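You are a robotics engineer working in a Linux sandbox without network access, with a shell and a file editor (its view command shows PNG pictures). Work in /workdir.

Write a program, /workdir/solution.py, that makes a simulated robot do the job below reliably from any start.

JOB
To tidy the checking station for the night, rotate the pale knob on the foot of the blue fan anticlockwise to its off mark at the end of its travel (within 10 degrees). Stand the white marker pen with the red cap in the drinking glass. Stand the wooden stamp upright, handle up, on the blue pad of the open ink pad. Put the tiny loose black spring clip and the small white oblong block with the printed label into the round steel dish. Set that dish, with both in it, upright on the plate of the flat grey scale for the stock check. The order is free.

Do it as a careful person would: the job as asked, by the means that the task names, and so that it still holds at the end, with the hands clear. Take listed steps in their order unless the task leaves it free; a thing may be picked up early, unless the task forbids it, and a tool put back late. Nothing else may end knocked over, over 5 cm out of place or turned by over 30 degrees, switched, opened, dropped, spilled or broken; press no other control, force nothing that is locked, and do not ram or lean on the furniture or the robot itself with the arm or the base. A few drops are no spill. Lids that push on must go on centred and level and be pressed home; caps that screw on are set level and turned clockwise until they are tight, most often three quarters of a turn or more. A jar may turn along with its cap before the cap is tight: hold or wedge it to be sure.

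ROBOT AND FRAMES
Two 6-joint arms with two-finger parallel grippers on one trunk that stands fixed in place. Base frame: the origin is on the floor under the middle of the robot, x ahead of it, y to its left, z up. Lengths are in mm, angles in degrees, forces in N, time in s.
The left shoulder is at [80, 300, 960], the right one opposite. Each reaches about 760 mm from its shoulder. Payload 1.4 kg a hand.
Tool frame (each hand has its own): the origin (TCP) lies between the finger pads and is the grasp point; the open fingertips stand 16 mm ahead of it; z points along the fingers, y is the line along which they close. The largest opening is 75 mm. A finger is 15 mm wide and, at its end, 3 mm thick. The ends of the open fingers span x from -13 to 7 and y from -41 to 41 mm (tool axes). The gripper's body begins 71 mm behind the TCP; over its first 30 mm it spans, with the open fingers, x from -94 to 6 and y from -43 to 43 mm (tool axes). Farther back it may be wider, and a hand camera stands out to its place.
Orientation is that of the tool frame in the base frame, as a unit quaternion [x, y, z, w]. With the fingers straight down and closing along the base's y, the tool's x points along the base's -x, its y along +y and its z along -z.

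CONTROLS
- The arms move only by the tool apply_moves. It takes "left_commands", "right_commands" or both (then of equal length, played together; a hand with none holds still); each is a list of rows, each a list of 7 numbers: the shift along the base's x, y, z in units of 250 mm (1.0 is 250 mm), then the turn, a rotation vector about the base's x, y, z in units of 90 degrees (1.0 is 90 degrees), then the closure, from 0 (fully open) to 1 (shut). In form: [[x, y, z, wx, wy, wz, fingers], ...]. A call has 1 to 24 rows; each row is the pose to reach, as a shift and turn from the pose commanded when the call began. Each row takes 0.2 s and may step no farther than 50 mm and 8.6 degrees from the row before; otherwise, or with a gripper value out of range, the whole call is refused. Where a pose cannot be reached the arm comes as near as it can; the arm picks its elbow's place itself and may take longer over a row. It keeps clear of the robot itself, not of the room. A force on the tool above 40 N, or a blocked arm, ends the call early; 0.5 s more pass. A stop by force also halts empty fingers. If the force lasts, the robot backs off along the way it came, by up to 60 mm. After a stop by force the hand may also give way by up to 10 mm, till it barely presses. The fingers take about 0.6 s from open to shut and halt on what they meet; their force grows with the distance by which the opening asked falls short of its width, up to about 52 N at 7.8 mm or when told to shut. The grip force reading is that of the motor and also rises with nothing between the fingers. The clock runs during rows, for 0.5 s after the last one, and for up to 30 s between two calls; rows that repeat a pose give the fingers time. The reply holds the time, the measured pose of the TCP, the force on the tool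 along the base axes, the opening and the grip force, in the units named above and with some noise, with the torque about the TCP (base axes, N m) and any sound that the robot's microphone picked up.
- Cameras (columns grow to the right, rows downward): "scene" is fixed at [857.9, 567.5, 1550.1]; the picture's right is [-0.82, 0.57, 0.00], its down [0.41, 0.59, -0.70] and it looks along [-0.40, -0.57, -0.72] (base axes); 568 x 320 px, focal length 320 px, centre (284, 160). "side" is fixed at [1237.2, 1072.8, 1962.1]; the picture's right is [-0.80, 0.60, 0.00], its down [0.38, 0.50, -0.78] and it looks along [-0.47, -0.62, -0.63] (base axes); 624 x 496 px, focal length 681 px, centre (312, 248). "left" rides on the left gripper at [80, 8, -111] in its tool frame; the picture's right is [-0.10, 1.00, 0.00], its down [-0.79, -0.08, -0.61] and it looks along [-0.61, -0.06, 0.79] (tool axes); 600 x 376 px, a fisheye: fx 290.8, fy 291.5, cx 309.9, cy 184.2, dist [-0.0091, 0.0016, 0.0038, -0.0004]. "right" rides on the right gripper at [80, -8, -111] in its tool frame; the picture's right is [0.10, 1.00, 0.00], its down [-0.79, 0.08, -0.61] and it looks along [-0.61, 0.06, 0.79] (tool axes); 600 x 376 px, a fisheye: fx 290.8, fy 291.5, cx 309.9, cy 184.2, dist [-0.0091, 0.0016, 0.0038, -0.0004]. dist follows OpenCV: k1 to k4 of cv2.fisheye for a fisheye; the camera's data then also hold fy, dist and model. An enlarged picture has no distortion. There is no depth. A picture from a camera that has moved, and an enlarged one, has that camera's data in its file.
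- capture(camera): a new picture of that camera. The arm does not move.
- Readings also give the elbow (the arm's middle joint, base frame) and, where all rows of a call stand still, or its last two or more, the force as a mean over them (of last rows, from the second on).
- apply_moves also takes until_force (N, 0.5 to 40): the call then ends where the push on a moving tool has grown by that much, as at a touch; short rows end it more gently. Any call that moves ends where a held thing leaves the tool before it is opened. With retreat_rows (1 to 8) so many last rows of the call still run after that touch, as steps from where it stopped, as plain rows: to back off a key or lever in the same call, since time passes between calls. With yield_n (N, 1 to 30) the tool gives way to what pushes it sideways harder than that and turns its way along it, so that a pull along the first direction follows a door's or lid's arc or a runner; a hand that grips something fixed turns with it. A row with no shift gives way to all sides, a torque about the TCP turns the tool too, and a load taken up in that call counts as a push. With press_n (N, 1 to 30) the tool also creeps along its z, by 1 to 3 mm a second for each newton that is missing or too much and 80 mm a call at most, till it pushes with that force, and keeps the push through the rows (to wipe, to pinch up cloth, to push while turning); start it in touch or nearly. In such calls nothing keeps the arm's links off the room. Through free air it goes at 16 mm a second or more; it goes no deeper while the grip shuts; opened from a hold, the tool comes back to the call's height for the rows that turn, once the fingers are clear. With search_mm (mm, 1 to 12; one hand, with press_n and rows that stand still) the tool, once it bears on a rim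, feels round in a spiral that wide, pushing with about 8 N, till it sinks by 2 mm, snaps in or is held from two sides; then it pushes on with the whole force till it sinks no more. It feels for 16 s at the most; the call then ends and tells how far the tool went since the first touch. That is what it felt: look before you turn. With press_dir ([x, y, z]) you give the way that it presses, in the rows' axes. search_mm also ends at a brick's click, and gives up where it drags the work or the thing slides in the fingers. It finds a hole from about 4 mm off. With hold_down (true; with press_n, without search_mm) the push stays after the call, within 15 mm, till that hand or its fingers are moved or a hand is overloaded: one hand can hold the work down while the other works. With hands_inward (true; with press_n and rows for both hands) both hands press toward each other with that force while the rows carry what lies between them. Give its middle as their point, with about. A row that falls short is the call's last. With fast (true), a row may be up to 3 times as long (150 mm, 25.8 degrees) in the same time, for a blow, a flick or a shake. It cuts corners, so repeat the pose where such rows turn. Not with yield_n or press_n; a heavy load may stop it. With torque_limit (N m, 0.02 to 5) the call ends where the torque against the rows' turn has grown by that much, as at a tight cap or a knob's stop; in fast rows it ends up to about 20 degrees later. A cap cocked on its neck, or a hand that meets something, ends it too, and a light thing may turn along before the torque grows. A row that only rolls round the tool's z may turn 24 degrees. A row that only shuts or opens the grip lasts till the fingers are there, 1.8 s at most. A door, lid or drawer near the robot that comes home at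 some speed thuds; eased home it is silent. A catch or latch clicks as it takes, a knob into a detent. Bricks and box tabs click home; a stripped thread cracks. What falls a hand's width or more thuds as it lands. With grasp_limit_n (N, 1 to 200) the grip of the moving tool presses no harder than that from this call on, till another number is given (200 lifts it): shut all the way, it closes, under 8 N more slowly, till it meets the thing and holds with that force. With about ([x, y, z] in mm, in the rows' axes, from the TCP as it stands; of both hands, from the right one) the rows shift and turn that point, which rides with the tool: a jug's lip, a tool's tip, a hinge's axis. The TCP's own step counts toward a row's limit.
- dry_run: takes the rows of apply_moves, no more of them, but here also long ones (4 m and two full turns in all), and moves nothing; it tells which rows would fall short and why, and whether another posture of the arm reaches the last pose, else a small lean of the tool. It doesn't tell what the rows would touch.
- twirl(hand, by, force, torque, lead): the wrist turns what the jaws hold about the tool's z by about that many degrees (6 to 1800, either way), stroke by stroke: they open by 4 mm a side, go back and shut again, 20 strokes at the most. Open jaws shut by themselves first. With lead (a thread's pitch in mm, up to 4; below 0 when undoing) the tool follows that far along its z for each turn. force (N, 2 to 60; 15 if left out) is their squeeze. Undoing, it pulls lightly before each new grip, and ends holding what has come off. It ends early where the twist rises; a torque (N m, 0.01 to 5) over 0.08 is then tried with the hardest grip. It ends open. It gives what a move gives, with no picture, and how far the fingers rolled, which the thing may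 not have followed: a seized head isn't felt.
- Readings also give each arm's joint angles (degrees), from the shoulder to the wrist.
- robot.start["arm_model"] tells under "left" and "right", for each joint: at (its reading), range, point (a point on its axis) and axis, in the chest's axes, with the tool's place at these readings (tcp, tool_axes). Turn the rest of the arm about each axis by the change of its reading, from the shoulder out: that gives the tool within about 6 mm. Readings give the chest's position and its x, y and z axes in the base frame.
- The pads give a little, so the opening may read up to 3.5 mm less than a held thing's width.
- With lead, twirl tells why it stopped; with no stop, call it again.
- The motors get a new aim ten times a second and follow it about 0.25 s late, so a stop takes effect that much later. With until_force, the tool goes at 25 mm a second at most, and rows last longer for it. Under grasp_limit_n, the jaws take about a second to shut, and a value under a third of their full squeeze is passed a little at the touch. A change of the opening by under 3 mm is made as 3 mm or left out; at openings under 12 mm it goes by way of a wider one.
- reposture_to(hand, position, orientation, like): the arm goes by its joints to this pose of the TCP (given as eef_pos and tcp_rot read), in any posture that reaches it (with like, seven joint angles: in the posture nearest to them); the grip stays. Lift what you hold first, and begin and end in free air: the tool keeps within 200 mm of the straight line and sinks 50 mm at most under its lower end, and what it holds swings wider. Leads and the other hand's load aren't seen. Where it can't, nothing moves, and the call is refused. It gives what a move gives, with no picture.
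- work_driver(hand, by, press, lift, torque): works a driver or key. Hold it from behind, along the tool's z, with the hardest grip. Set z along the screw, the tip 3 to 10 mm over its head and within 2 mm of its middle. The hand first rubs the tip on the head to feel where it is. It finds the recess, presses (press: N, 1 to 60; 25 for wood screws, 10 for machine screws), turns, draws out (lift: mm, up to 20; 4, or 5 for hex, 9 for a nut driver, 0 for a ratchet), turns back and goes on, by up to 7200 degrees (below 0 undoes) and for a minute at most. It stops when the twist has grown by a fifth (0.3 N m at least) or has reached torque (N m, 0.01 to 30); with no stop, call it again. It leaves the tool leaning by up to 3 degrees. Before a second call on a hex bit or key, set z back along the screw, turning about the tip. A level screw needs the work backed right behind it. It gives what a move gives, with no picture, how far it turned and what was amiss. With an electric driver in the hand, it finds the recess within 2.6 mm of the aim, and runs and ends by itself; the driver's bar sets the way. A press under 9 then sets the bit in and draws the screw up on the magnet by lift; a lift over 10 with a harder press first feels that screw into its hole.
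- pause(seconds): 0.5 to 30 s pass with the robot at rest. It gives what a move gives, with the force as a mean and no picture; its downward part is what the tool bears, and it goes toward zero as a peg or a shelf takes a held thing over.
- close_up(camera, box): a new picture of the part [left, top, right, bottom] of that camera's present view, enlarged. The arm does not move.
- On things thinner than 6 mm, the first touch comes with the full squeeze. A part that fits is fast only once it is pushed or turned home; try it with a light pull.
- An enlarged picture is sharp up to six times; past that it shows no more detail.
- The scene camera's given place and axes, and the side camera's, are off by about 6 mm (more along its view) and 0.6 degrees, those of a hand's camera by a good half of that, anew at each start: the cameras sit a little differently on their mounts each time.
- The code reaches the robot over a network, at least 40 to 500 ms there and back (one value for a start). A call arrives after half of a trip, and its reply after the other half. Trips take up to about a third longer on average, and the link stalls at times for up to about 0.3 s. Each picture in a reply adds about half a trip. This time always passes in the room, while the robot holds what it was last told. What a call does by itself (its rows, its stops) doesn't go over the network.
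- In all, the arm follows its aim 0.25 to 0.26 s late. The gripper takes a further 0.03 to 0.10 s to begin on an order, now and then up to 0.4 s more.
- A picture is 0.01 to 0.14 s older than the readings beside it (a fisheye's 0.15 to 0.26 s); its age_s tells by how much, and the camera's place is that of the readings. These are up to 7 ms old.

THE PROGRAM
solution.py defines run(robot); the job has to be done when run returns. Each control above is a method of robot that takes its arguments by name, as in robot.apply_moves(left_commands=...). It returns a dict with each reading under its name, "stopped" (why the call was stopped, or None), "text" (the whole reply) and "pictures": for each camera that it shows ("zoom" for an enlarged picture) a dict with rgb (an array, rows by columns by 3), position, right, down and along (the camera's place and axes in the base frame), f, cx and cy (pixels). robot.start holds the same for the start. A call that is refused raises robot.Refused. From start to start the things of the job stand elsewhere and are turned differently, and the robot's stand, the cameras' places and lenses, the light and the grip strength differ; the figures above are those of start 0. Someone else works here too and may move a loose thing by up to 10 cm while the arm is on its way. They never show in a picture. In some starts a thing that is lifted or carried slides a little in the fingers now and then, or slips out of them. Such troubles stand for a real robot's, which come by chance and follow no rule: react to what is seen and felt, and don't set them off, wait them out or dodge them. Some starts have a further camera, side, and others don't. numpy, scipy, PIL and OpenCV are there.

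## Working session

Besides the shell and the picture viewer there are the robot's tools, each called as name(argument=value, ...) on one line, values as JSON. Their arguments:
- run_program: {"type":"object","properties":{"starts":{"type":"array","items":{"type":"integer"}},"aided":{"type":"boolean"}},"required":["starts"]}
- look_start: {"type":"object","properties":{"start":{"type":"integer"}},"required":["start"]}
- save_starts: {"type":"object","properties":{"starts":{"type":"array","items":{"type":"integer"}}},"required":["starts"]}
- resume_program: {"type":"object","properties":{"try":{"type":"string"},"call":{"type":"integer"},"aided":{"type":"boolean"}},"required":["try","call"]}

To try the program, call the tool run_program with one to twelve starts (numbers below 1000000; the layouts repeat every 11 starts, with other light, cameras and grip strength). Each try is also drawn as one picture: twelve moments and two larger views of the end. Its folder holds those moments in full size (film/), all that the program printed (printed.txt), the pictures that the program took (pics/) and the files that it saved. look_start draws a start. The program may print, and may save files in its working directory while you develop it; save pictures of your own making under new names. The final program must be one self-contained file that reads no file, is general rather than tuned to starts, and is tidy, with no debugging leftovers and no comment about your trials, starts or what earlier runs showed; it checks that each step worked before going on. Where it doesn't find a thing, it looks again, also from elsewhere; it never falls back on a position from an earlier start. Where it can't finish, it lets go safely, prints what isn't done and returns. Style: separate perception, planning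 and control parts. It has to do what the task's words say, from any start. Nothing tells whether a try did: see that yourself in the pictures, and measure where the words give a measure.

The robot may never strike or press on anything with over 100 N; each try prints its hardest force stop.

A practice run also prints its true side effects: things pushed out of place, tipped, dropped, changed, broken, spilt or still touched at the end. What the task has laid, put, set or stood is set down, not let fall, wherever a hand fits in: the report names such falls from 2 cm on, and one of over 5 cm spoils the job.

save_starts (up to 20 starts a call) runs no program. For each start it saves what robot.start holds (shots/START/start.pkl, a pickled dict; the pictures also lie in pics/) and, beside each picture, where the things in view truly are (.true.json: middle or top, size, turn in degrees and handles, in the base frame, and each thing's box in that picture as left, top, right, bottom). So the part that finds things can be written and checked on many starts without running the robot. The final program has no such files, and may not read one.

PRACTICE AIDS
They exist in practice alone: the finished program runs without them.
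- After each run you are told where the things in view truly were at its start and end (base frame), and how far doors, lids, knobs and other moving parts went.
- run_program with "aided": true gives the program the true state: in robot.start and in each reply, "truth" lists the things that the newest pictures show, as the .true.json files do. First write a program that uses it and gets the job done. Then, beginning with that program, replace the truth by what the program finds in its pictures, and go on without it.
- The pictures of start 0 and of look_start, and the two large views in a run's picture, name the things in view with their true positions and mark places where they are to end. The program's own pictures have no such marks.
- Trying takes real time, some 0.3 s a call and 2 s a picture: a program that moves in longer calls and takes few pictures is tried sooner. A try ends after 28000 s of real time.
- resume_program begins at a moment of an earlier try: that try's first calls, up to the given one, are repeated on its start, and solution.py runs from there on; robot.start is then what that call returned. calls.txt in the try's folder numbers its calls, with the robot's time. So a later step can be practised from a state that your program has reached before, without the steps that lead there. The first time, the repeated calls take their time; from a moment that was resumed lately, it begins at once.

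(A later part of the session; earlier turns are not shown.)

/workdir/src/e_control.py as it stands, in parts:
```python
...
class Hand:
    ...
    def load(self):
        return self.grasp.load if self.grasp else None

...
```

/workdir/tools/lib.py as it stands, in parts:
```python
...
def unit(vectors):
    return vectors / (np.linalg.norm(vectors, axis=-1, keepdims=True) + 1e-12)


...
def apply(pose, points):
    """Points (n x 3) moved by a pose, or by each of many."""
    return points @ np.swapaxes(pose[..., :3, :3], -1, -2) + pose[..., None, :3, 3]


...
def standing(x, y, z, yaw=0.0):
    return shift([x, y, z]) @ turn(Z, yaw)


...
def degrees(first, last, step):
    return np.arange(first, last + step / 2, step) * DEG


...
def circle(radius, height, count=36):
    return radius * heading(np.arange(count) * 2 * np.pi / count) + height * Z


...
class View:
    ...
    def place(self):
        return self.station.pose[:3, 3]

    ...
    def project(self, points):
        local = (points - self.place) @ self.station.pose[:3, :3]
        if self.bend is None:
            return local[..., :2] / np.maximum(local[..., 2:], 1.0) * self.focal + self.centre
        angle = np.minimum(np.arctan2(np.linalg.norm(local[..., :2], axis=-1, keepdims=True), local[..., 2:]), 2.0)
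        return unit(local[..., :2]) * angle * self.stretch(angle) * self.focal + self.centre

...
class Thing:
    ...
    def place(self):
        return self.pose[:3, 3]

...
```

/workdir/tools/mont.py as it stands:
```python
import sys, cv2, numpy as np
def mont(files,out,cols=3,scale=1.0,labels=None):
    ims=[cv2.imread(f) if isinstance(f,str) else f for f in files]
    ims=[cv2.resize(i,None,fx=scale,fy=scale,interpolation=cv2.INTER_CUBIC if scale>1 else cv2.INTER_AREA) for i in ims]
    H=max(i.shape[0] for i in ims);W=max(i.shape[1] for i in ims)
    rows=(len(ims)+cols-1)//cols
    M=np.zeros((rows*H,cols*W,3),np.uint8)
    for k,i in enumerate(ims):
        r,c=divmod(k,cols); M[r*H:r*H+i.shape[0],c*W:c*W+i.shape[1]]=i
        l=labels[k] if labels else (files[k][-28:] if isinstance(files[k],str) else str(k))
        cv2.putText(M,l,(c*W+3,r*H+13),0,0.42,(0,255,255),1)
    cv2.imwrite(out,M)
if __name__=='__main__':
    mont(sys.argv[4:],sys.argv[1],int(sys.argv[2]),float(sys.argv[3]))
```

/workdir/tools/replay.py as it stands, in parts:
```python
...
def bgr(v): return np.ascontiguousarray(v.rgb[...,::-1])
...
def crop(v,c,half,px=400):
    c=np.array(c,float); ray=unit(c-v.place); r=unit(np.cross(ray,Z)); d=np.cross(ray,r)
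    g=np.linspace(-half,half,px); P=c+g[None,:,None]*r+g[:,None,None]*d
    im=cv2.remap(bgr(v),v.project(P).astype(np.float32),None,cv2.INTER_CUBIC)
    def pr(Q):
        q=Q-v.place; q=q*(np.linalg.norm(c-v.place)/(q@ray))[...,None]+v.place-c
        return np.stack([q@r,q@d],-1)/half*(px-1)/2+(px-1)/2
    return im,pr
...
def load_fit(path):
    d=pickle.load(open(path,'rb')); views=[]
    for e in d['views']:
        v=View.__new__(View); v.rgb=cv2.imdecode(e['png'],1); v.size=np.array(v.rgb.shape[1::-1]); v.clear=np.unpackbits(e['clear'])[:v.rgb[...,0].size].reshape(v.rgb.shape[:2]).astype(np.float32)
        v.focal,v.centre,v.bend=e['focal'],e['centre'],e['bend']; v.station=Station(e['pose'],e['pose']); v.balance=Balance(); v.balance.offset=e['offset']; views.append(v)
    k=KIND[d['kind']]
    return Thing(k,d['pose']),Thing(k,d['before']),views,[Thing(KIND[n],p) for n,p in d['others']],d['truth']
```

View /workdir/v/a.png

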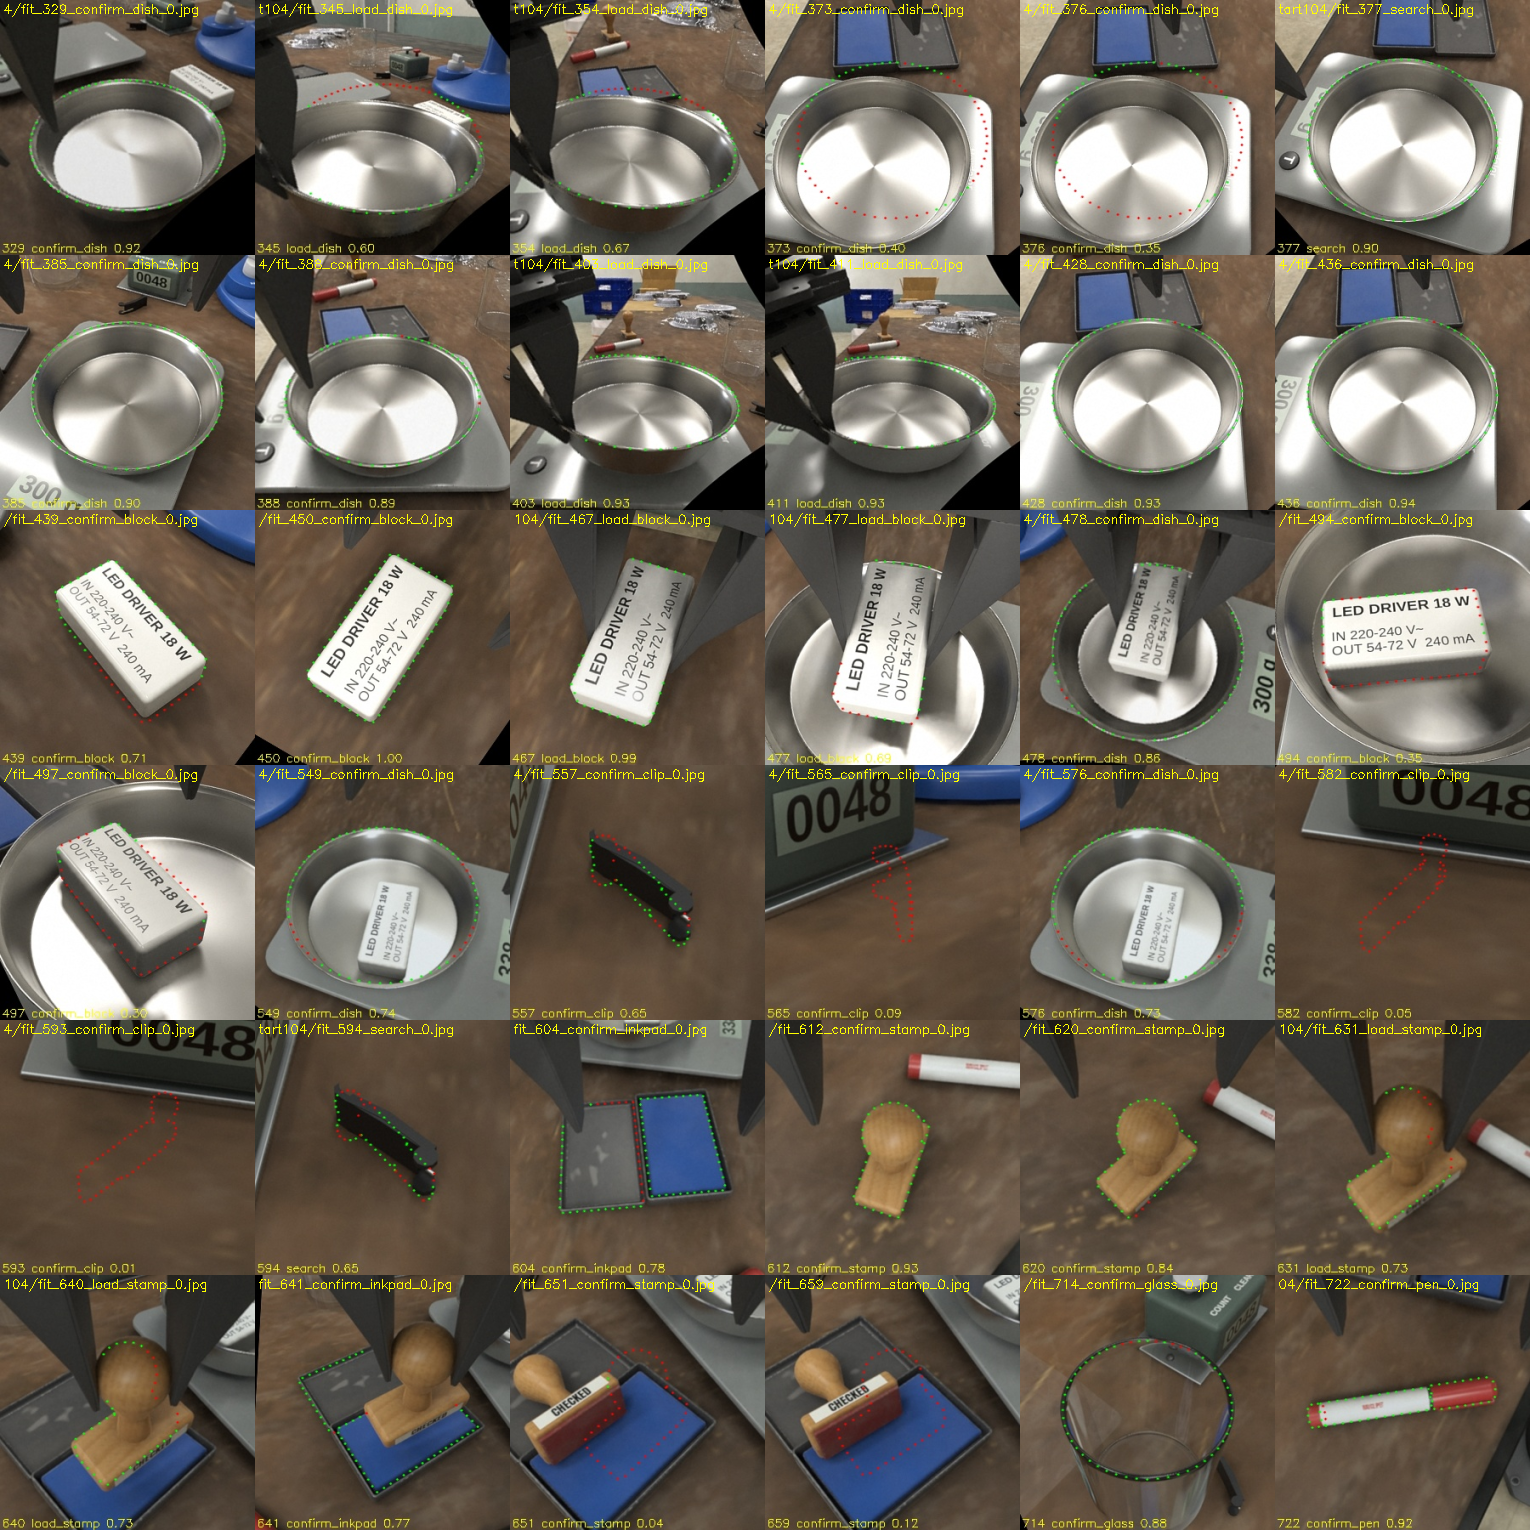

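```bash
cd /workdir && cut -c1-150 runs/009_start100/log.txt | grep -v -e 'angle left' -e '] line' -e calib -e plan_route -e knob -e plan_stroke -e settle -e survey -e plan_transfer | head -60;  python tools/mont.py v/a.png 7 0.72 $(ls runs/009_start100/fit_*_0.jpg | grep -e clip -e pen -e load_dish -e glass | head -26) runs/009_start105/fit_792_confirm_glass_1.jpg runs/009_start104/fit_742_confirm_glass_?.jpg; python - <<'E'
import pickle
d=pickle.load(open('/workdir/runs/009_start104/fit_345_load_dish.pkl','rb'))
for k,v in d['truth'].items(): print({a:b for a,b in v.items() if a not in('box','boxes')})
E
```

```text
[80 157s]   REPLY apply_moves None ['heard: click']
[186 336s]   REPLY apply_moves None ['heard: click']
[207 375s] confirm True scale [471.8 -52.  760. ] yaw -0 tilt 0 q0.87 moved [1.  3.1 0. ] 0.7d views 1 
[212 381s] confirm True dish [ 411.1 -282.7  760. ] yaw -0 tilt 0 q0.93 moved [ 1.4 -0.9  0. ] 0.0d views 1 
[217 392s] confirm True dish [ 411.2 -282.6  760. ] yaw -0 tilt 0 q0.77 moved [0.2 0.1 0. ] 0.0d views 1 
[224 405s] fingers asked 0 got 2.7 force 52.2 
[229 409s] fit_load dish [ 420.9 -280.3  771.4] yaw -0 tilt 2 q0.81 moved [ 15.1  -2.1 -18.3] 1.6d views 1 in tool [-8.  -2.5 22.3] [ 0.1 -1.5  0.4] 
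[233 416s] fit_load dish [465.4 -47.  799.9] yaw 25 tilt 7 q0.89 moved [-13.    1.3  12.9] 5.0d views 1 in tool [  4.8   7.2 -16.2] [-4.7  1.4  0.8] 
[234 416s] confirm True scale [472.3 -53.5 760. ] yaw -1 tilt 0 q0.59 moved [ 0.5 -1.5  0. ] 0.3d views 2 
[246 436s] fingers asked 19 got 19.3 force 0.1 
[250 440s] confirm True dish [489.2 -55.5 778. ] yaw 19 tilt 0 q0.87 moved [-1.1 -1.8  0. ] 0.0d views 1 
[253 445s] confirm True dish [489.1 -56.1 778. ] yaw 19 tilt 0 q0.85 moved [-0.1 -0.6  0. ] 0.0d views 1 
[261 455s] confirm True block [ 555.3 -202.4  760. ] yaw 102 tilt 0 q0.68 moved [ 2.2 -1.9 -0. ] 0.2d views 1 
[266 467s] confirm True block [ 556.8 -199.2  760. ] yaw 103 tilt 0 q0.88 moved [1.6 3.2 0. ] 1.0d views 1 
[272 479s] fingers asked 0 got 35.8 force 31.2 
[277 483s] fit_load block [ 554.2 -193.3  787.6] yaw 103 tilt 2 q0.46 moved [ 0.3 -2.7 -0.5] 3.8d views 1 in tool [-2.  -0.4  2. ] [ 3.5 -1.4  0.3] 
[283 499s] fit_load block [469.1 -58.  841.1] yaw -79 tilt 5 q0.58 moved [-0.5 -0.2  2.8] 4.5d views 1 in tool [-1.4  0.7 -2.3] [-1.   4.3 -0.9] 
[284 499s] confirm True dish [490.3 -56.4 778. ] yaw 19 tilt 0 q0.88 moved [ 1.2 -0.3  0. ] 0.0d views 2 
[288 508s] fit_load block [500.9 -45.7 833.7] yaw 156 tilt 15 q0.63 moved [-1.  -0.2  0.3] 15.2d views 1 in tool [ 0.5 -0.5 -0.8] [13.5 -5.2 -4.7] 
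[289 508s] confirm True dish [489.8 -55.9 778. ] yaw 19 tilt 0 q0.87 moved [-0.5  0.5  0. ] 0.0d views 2 
[292 514s] fit_load block [483.3 -22.5 830.1] yaw -141 tilt 15 q0.55 moved [  8.9  19.1 -13.1] 13.0d views 1 in tool [-12.2   4.3  21.2] [-10.8  -3.2 
[293 514s] confirm True dish [489.2 -56.6 778. ] yaw 19 tilt 0 q0.91 moved [-0.5 -0.7  0. ] 0.0d views 2 
[298 527s] fingers asked 52 got 51.8 force 0.0 
[302 532s] confirm False block [475.1 -40.2 786. ] yaw -126 tilt 0 q0.20 moved [0.  2.2 0. ] 5.5d views 1 
[305 538s] confirm False block [479.3 -45.3 786. ] yaw -115 tilt 0 q0.21 moved [ 4.2 -2.9  0. ] 5.4d views 2 
[306 538s] search_near False block [475.1 -42.5 786. ] yaw -120 tilt 0 q1.00 cpu 5.4
[346 622s] confirm True dish [491.9 -58.4 778. ] yaw 19 tilt 0 q0.82 moved [ 2.6 -1.8  0. ] 0.0d views 1 
[354 632s] confirm True clip [639.4  -4.1 774. ] yaw 134 tilt 180 q0.63 moved [4.4 1.9 0. ] 1.2d views 1 
[358 639s] confirm False clip [638.5  -6.5 774. ] yaw 135 tilt 180 q0.45 moved [-0.9 -2.3  0. ] 0.6d views 1 
[369 654s] confirm True dish [491.3 -58.3 778. ] yaw 19 tilt 0 q0.79 moved [-0.6  0.1  0. ] 0.0d views 1 
[377 664s] confirm True clip [638.7  -3.1 774. ] yaw 136 tilt 180 q0.62 moved [-0.7  1.   0. ] 1.3d views 1 
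[381 671s] confirm False clip [638.3  -6.4 774. ] yaw 135 tilt 180 q0.43 moved [-0.4 -3.3  0. ] 0.4d views 1 
[387 684s] confirm True ink pad [471.5 108.6 760. ] yaw 1 tilt 0 q0.88 moved [5.1 0.3 0. ] 0.2d views 1 
[390 689s] confirm True stamp [519.9 238.3 760. ] yaw 99 tilt 0 q0.72 moved [5.9 1.9 0. ] 2.6d views 1 
[398 703s] confirm True stamp [517.9 237.8 760. ] yaw 93 tilt 0 q0.89 moved [-1.9 -0.5  0. ] 5.9d views 1 
[406 717s] fingers asked 0 got 30.5 force 31.7 
[415 726s] fit_load stamp [524.  239.9 770.2] yaw 94 tilt 8 q0.74 moved [  9.4  10.3 -21.2] 7.8d views 1 in tool [-13.5  -3.6  21.2] [-1.2  7.7 -0.8] 
[424 737s] fit_load stamp [472.9 110.5 792.9] yaw 92 tilt 4 q0.83 moved [-0.9  1.6 -3.1] 4.5d views 1 in tool [-0.5  1.6  3.2] [ 1.9 -4.  -0.9] 
[425 737s] confirm True ink pad [469.5 109.  760. ] yaw 1 tilt 0 q0.84 moved [-2.1  0.5  0. ] 0.1d views 2 
[429 748s] fingers asked 47 got 47.5 force 0.1 
[438 759s] confirm True stamp [466.4 105.9 774. ] yaw 101 tilt 0 q0.62 moved [-3.1 -3.1  0. ] 9.9d views 1 
[446 771s] confirm True glass [692.1 197.8 760. ] yaw 0 tilt 0 q1.00 moved [ 5.  -1.1  0. ] 0.0d views 1 
[454 781s] confirm True pen [401.  220.6 760. ] yaw -172 tilt 0 q0.90 moved [3.4 1.3 0. ] 0.0d views 1 
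[457 788s] confirm True pen [400.8 221.3 760. ] yaw -172 tilt 0 q0.83 moved [-0.1  0.6  0. ] 0.1d views 1 
[462 799s] fingers asked 0 got 0.0 force 34.0 
[472 811s] confirm True glass [692.3 197.8 760. ] yaw 0 tilt 0 q1.00 moved [ 0.2 -0.   0. ] 0.0d views 1 
[477 818s] confirm False pen [400.8 221.3 760. ] yaw -172 tilt 0 q0.00 moved [0. 0. 0.] 0.0d views 1 
[485 830s] confirm False pen [400.8 221.3 760. ] yaw -172 tilt 0 q0.00 moved [0. 0. 0.] 0.0d views 2 
[486 830s] search_near True pen [470.6 181.1 760. ] yaw -166 tilt 0 q0.84 
[588 1004s] confirm True dish [490.8 -57.2 778. ] yaw 19 tilt 0 q0.90 moved [-0.5  1.1  0. ] 0.0d views 1 
[596 1014s] confirm True clip [638.2  -2.6 774. ] yaw 136 tilt 180 q0.62 moved [-0.5  0.5  0. ] 0.5d views 1 
[599 1021s] confirm False clip [637.2  -5.8 774. ] yaw 135 tilt 180 q0.43 moved [-0.9 -3.2  0. ] 1.1d views 1 
[610 1037s] confirm True dish [491.3 -57.6 778. ] yaw 19 tilt 0 q0.79 moved [ 0.5 -0.4  0. ] 0.0d views 1 
[618 1048s] confirm True clip [640.2  -6.3 774. ] yaw 132 tilt 180 q0.64 moved [ 2.  -3.8  0. ] 3.7d views 1 
[622 1056s] confirm False clip [638.2  -6.1 774. ] yaw 133 tilt 180 q0.39 moved [-2.   0.2  0. ] 0.6d views 1 
[632 1070s] confirm True glass [691.8 198.1 760. ] yaw 0 tilt 0 q1.00 moved [-0.5  0.3  0. ] 0.0d views 1 
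[640 1080s] confirm True pen [471.  180.8 760. ] yaw -166 tilt 0 q0.92 moved [ 0.4 -0.3  0. ] 0.1d views 1 
[643 1088s] confirm True pen [470.5 181.  760. ] yaw -166 tilt 0 q0.85 moved [-0.4  0.3 -0. ] 0.0d views 1 
[647 1099s] fingers asked 0 got 16.0 force 29.9 
[657 1108s] fit_load pen [466.6 180.7 794.1] yaw -166 tilt 5 q0.87 moved [-1.   0.   3.7] 5.1d views 1 in tool [ 0.6  0.3 -3.8] [-1.3  4.9  0.7] 
{'name': 'desk fan speed dial', 'centre': [743.0, -127.0, 807.0], 'handles': [[743.0, -127.0, 806.0]], 'moves': 'turns', 'axis': [0.0, 0.0, -1.0], 'pivot': [743.0, -127.0, 796.0], 'now': 60.0, 'shut_open': [0.0, 120.0]}
{'name': 'marker pen', 'centre': [426.0, 263.0, 769.0], 'size': [135.0, 20.0, 18.0], 'yaw': -143.0, 'tilt': 0, 'foot_top_z': [760.0, 778.0]}
{'name': 'tumbler', 'centre': [672.0, 127.0, 806.0], 'size': [80.0, 78.0, 92.0], 'yaw': 114.0, 'tilt': 0, 'foot_top_z': [760.0, 852.0]}
{'name': 'rubber stamp', 'centre': [439.0, 363.0, 799.0], 'size': [62.0, 32.0, 78.0], 'yaw': -65.0, 'tilt': 0, 'foot_top_z': [760.0, 838.0], 'handles': [[439.0, 363.0, 821.0]]}
{'name': 'ink pad', 'top': [443.0, 116.0, 774.0], 'size': [96.0, 58.0], 'yaw': -76.0}
{'name': 'spare clip', 'centre': [652.0, 0.0, 767.0], 'size': [26.0, 14.0, 31.0], 'yaw': -90.0, 'tilt': 90, 'foot_top_z': [760.0, 774.0]}
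{'name': 'steel parts dish', 'centre': [461.0, -293.0, 801.0], 'size': [150.0, 146.0, 42.0], 'yaw': 71.0, 'tilt': 6, 'foot_top_z': [770.0, 832.0]}
{'name': 'LED driver', 'centre': [600.0, -230.0, 771.0], 'size': [74.0, 36.0, 22.0], 'yaw': -90.0, 'tilt': 0, 'foot_top_z': [760.0, 782.0]}
{'name': 'check scale pan', 'top': [503.0, -50.0, 778.0], 'size': [146.0, 140.0], 'yaw': -90.0}
{'name': 'check scale tare button', 'centre': [399.0, -105.0, 779.0], 'handles': [[399.0, -105.0, 781.0]], 'moves': 'slides', 'axis': [0.0, 0.0, -1.0], 'now': -0.0, 'shut_open': [0.0, 2.0]}
{'name': 'check scale', 'centre': [485.0, -50.0, 769.0], 'size': [170.0, 220.0, 18.0], 'yaw': -90.0, 'tilt': 0, 'foot_top_z': [760.0, 778.0]}
{'name': 'desk fan', 'centre': [783.0, -184.0, 959.0], 'size': [268.0, 220.0, 399.0], 'yaw': -145.0, 'tilt': 0, 'foot_top_z': [760.0, 1159.0], 'handles': [[780.0, -180.0, 897.0]]}
{'name': 'desk fan vanes', 'centre': [759.0, -150.0, 1025.0], 'moves': 'turns', 'axis': [0.57, -0.82, 0.0], 'pivot': [774.0, -172.0, 1025.0], 'now': 1492244.2, 'shut_open': [0.0, 180.0]}
{'name': 'clear key', 'centre': [726.0, -29.0, 818.0], 'handles': [[726.0, -29.0, 821.0]], 'moves': 'slides', 'axis': [0.0, 0.0, -1.0], 'now': -0.0, 'shut_open': [0.0, 7.0]}
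{'name': 'ink pad', 'centre': [478.0, 125.0, 768.0], 'size': [110.0, 144.0, 16.0], 'yaw': -76.0, 'tilt': 0, 'foot_top_z': [760.0, 776.0]}
{'name': 'spring clip', 'centre': [683.0, 473.0, 783.0], 'handles': [[684.0, 469.0, 777.0]], 'moves': 'turns', 'axis': [-0.97, -0.22, 0.0], 'pivot': [680.0, 484.0, 797.0], 'now': -0.0, 'shut_open': [0.0, 145.0]}
{'name': 'downlight housing', 'centre': [665.0, 550.0, 780.0], 'size': [172.0, 172.0, 40.0], 'yaw': -77.0, 'tilt': 0, 'foot_top_z': [760.0, 800.0]}
{'name': "housing's polybag", 'centre': [682.0, 538.0, 775.0], 'corners': [[840.0, 562.0, 772.0], [634.0, 693.0, 768.0], [518.0, 519.0, 774.0], [727.0, 385.0, 769.0]], 'top_z': 803.0}
{'name': 'polybag', 'centre': [830.0, 224.0, 760.0], 'corners': [[944.0, 346.0, 760.0], [725.0, 354.0, 760.0], [716.0, 94.0, 760.0], [935.0, 86.0, 760.0]], 'top_z': 761.0}
{'name': 'count key', 'centre': [726.0, 5.0, 818.0], 'handles': [[726.0, 5.0, 821.0]], 'moves': 'slides', 'axis': [0.0, 0.0, -1.0], 'now': -0.0, 'shut_open': [0.0, 7.0]}
{'name': 'crate stand', 'centre': [152.0, 1915.0, 305.0], 'size': [530.0, 275.0, 610.0], 'yaw': -90.0, 'tilt': 0, 'foot_top_z': [0.0, 610.0]}
{'name': 'desk fan cord', 'centre': [900.0, -298.0, 793.0], 'corners': [[923.0, -315.0, 768.0], [829.0, -250.0, 772.0], [829.0, -250.0, 772.0], [923.0, -329.0, 808.0]], 'top_z': 880.0}
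{'name': 'desk fan plug', 'centre': [920.0, -335.0, 910.0], 'size': [36.0, 40.0, 43.0], 'yaw': -180.0, 'tilt': 90, 'foot_top_z': [890.0, 930.0]}
```

View /workdir/v/a.png

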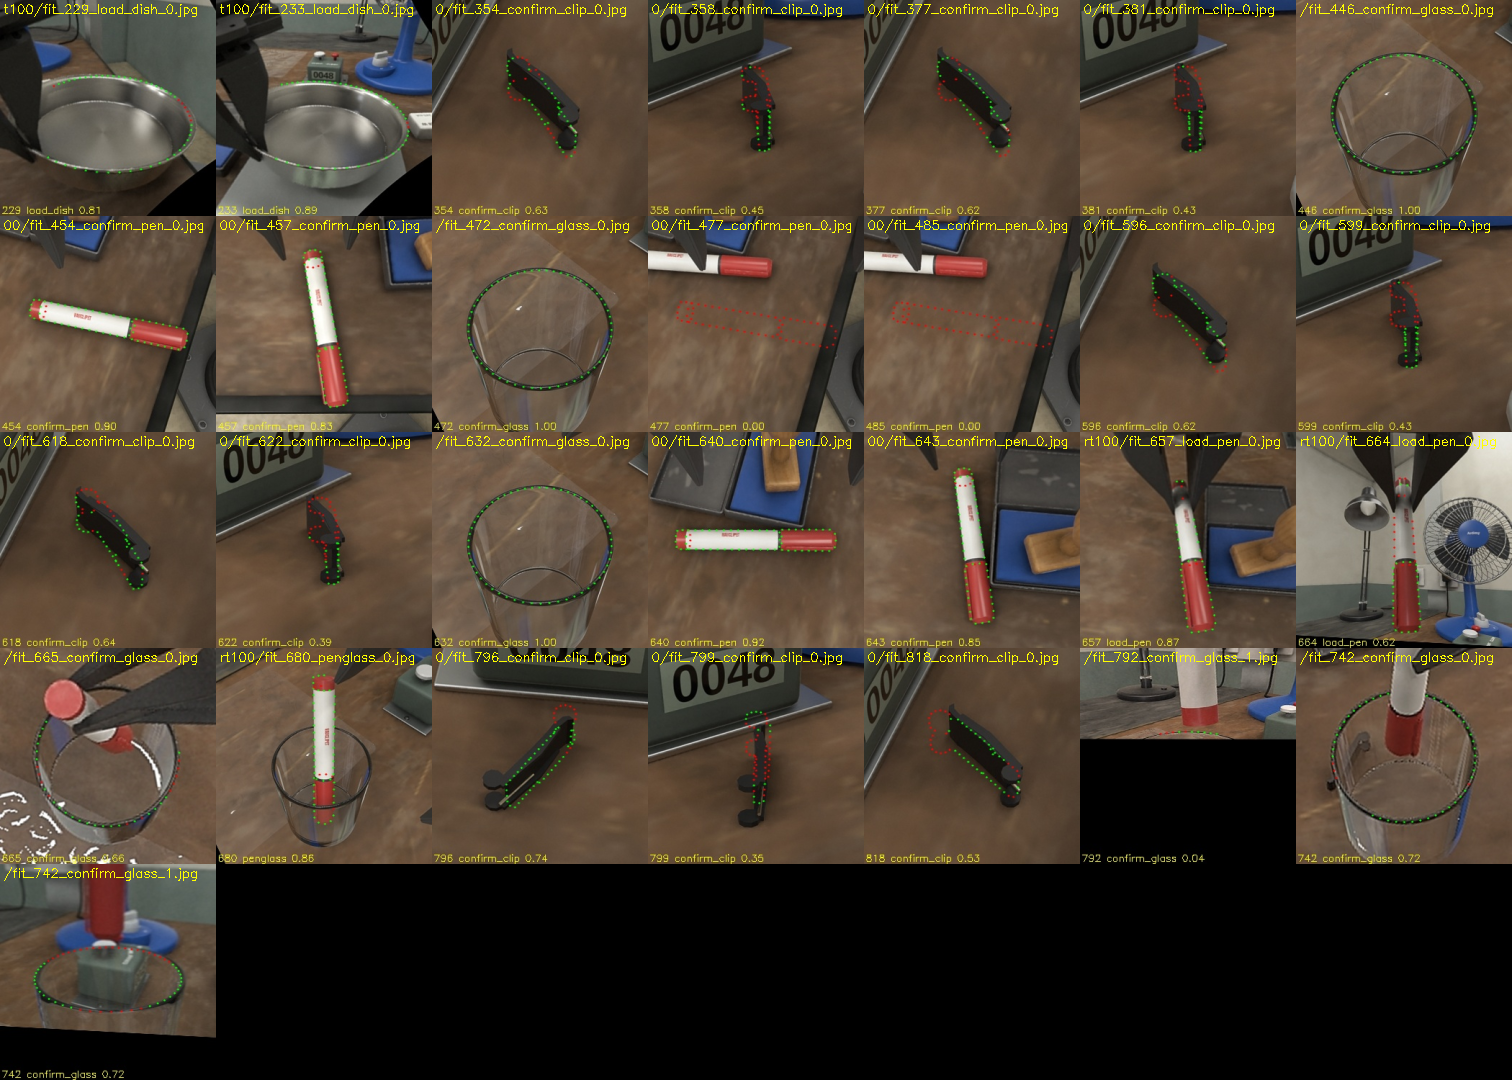

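```bash
cd /workdir && cat > /tmp/c1.py <<'E'
import sys,glob; sys.path.insert(0,'/workdir/tools')
from replay import *
fs=sorted(glob.glob('runs/009_start100/fit_*confirm_clip.pkl'))
print(fs)
ims=[];views=[]
for f in fs:
    t,b,vs,o,T=load_fit(f)
    for v in vs[:1]:
        d=unit(t.middle-v.place); print(f[-22:],v.place.round(),np.degrees(np.arctan2(d[1],d[0])).round(),np.degrees(np.arcsin(-d[2])).round(),v.focal,v.size)
        views.append(v)
c=np.array([638.5,-4,767.])
def show(v,c):
    im=crop(v,c,26,500)[0]; return (255*(im/255.)**0.55).astype(np.uint8)
ims=[show(views[i],c) for i in (0,1,8,9)]
for f in ('runs/009_start105/fit_572_confirm_clip.pkl','runs/009_start105/fit_575_confirm_clip.pkl','runs/009_start105/fit_1191_confirm_clip.pkl','runs/009_start105/fit_603_load_clip.pkl','runs/009_start104/fit_557_confirm_clip.pkl'):
    t,b,vs,o,T=load_fit(f); ims.append(show(vs[0],t.middle))
mont(ims,'v/a.png',3)
E
OMP_NUM_THREADS=1 python /tmp/c1.py
```

```text
['runs/009_start100/fit_354_confirm_clip.pkl', 'runs/009_start100/fit_358_confirm_clip.pkl', 'runs/009_start100/fit_377_confirm_clip.pkl', 'runs/009_start100/fit_381_confirm_clip.pkl', 'runs/009_start100/fit_596_confirm_clip.pkl', 'runs/009_start100/fit_599_confirm_clip.pkl', 'runs/009_start100/fit_618_confirm_clip.pkl', 'runs/009_start100/fit_622_confirm_clip.pkl', 'runs/009_start100/fit_796_confirm_clip.pkl', 'runs/009_start100/fit_799_confirm_clip.pkl', 'runs/009_start100/fit_818_confirm_clip.pkl', 'runs/009_start100/fit_821_confirm_clip.pkl', 'runs/009_start100/fit_916_confirm_clip.pkl', 'runs/009_start100/fit_919_confirm_clip.pkl', 'runs/009_start100/fit_938_confirm_clip.pkl', 'runs/009_start100/fit_941_confirm_clip.pkl']
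t_354_confirm_clip.pkl [595. 141. 947.] -73.0 50.0 [1218.5 1218.5] [600 600]
t_358_confirm_clip.pkl [524. 119. 851.] -47.0 26.0 [942.5 942.5] [600 600]
t_377_confirm_clip.pkl [598. 141. 948.] -74.0 51.0 [1222.9 1222.9] [600 600]
t_381_confirm_clip.pkl [522. 117. 855.] -46.0 28.0 [976.4 976.4] [600 600]
t_596_confirm_clip.pkl [598. 145. 954.] -74.0 51.0 [1247. 1247.] [600 600]
t_599_confirm_clip.pkl [520. 120. 857.] -47.0 28.0 [977.8 977.8] [600 600]
t_618_confirm_clip.pkl [596. 146. 952.] -74.0 50.0 [1245.8 1245.8] [600 600]
t_622_confirm_clip.pkl [532. 124. 858.] -50.0 28.0 [985. 985.] [600 600]
t_796_confirm_clip.pkl [503. -24. 963.] 6.0 54.0 [1184.9 1184.9] [600 600]
t_799_confirm_clip.pkl [524.  69. 858.] -33.0 32.0 [871. 871.] [600 600]
t_818_confirm_clip.pkl [600. 137. 951.] -73.0 51.0 [1232. 1232.] [600 600]
t_821_confirm_clip.pkl [526.  69. 862.] -33.0 33.0 [871. 871.] [600 600]
t_916_confirm_clip.pkl [605. 139. 956.] -75.0 52.0 [1248.2 1248.2] [600 600]
t_919_confirm_clip.pkl [523.  69. 864.] -33.0 35.0 [882.5 882.5] [600 600]
t_938_confirm_clip.pkl [601. 144. 948.] -74.0 49.0 [1234.3 1234.3] [600 600]
t_941_confirm_clip.pkl [522.  69. 863.] -32.0 33.0 [882.5 882.5] [600 600]
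```

View /workdir/v/a.png

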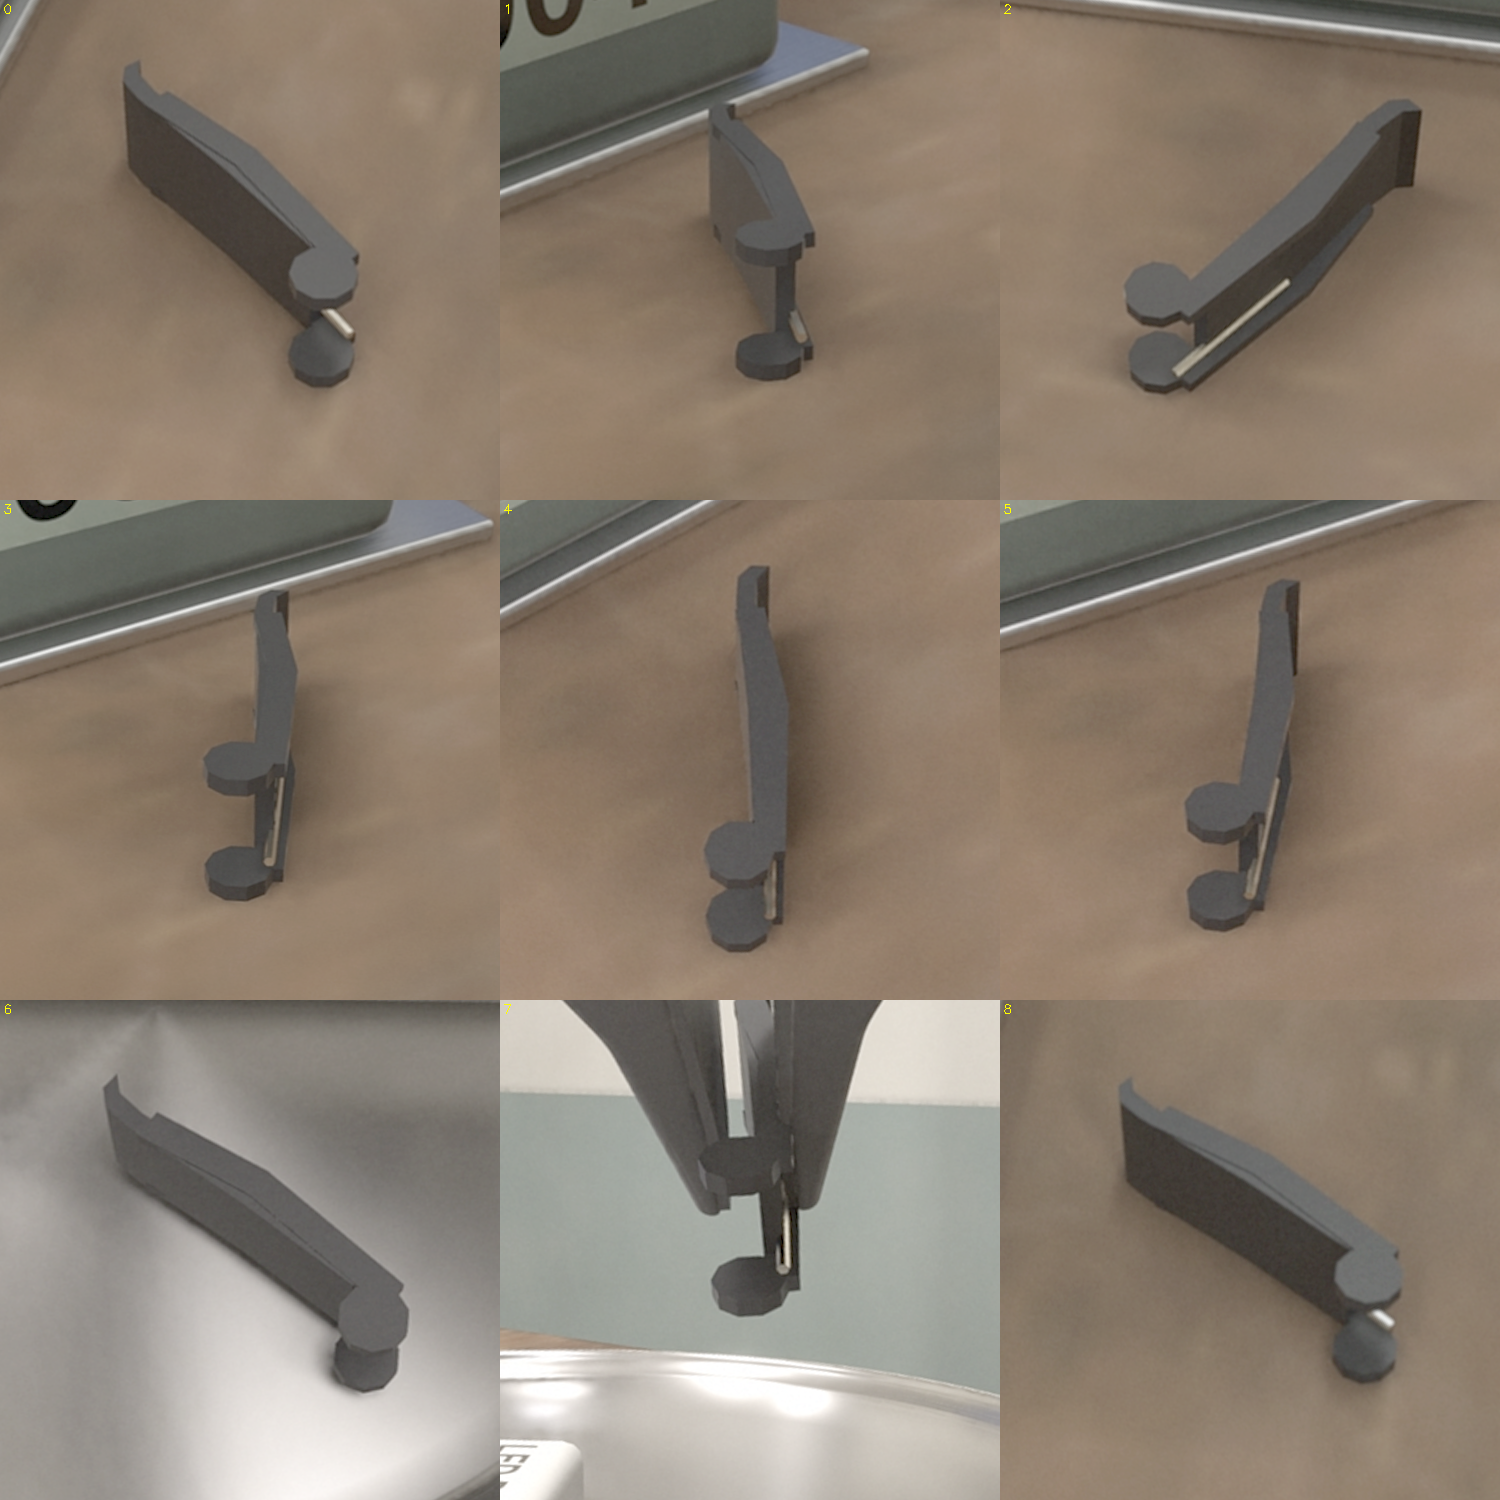

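```bash
cd /workdir && cat > /tmp/c2.py <<'E'
import sys,glob; sys.path.insert(0,'/workdir/tools')
from replay import *
ims=[]
def flat(v,pose,z):
    gx=np.linspace(-26,26,780); gy=np.linspace(12,-12,360)
    P=apply(pose,(gx[None,:,None]*X+gy[:,None,None]*Y+z*Z).reshape(-1,3)).reshape(360,780,3)
    im=cv2.remap(bgr(v),v.project(P).astype(np.float32),None,cv2.INTER_CUBIC); im=(255*(im/255.)**0.5).astype(np.uint8)
    for a in range(-25,26,5):
        for b in range(-10,11,5): cv2.circle(im,(int((a+26)*15),int((12-b)*15)),2,(0,0,255) if a==0 or b==0 else (0,255,255),-1)
    return im
for f,z in (('runs/009_start105/fit_572_confirm_clip.pkl',14),('runs/009_start105/fit_575_confirm_clip.pkl',14)):
    t,b,vs,o,T=load_fit(f); ims.append(flat(vs[0],t.pose,z))
p=standing(638.3,-4,760,np.radians(-36))
for n in (354,796,799):
    t,b,vs,o,T=load_fit(f'runs/009_start100/fit_{n}_confirm_clip.pkl'); ims.append(flat(vs[0],p,14))
t,b,vs,o,T=load_fit(f'runs/009_start100/fit_796_confirm_clip.pkl');ims.append(flat(vs[0],p,1.5))
mont(ims,'v/a.png',2)
E
OMP_NUM_THREADS=1 python /tmp/c2.py
```

```text
(no output)
```

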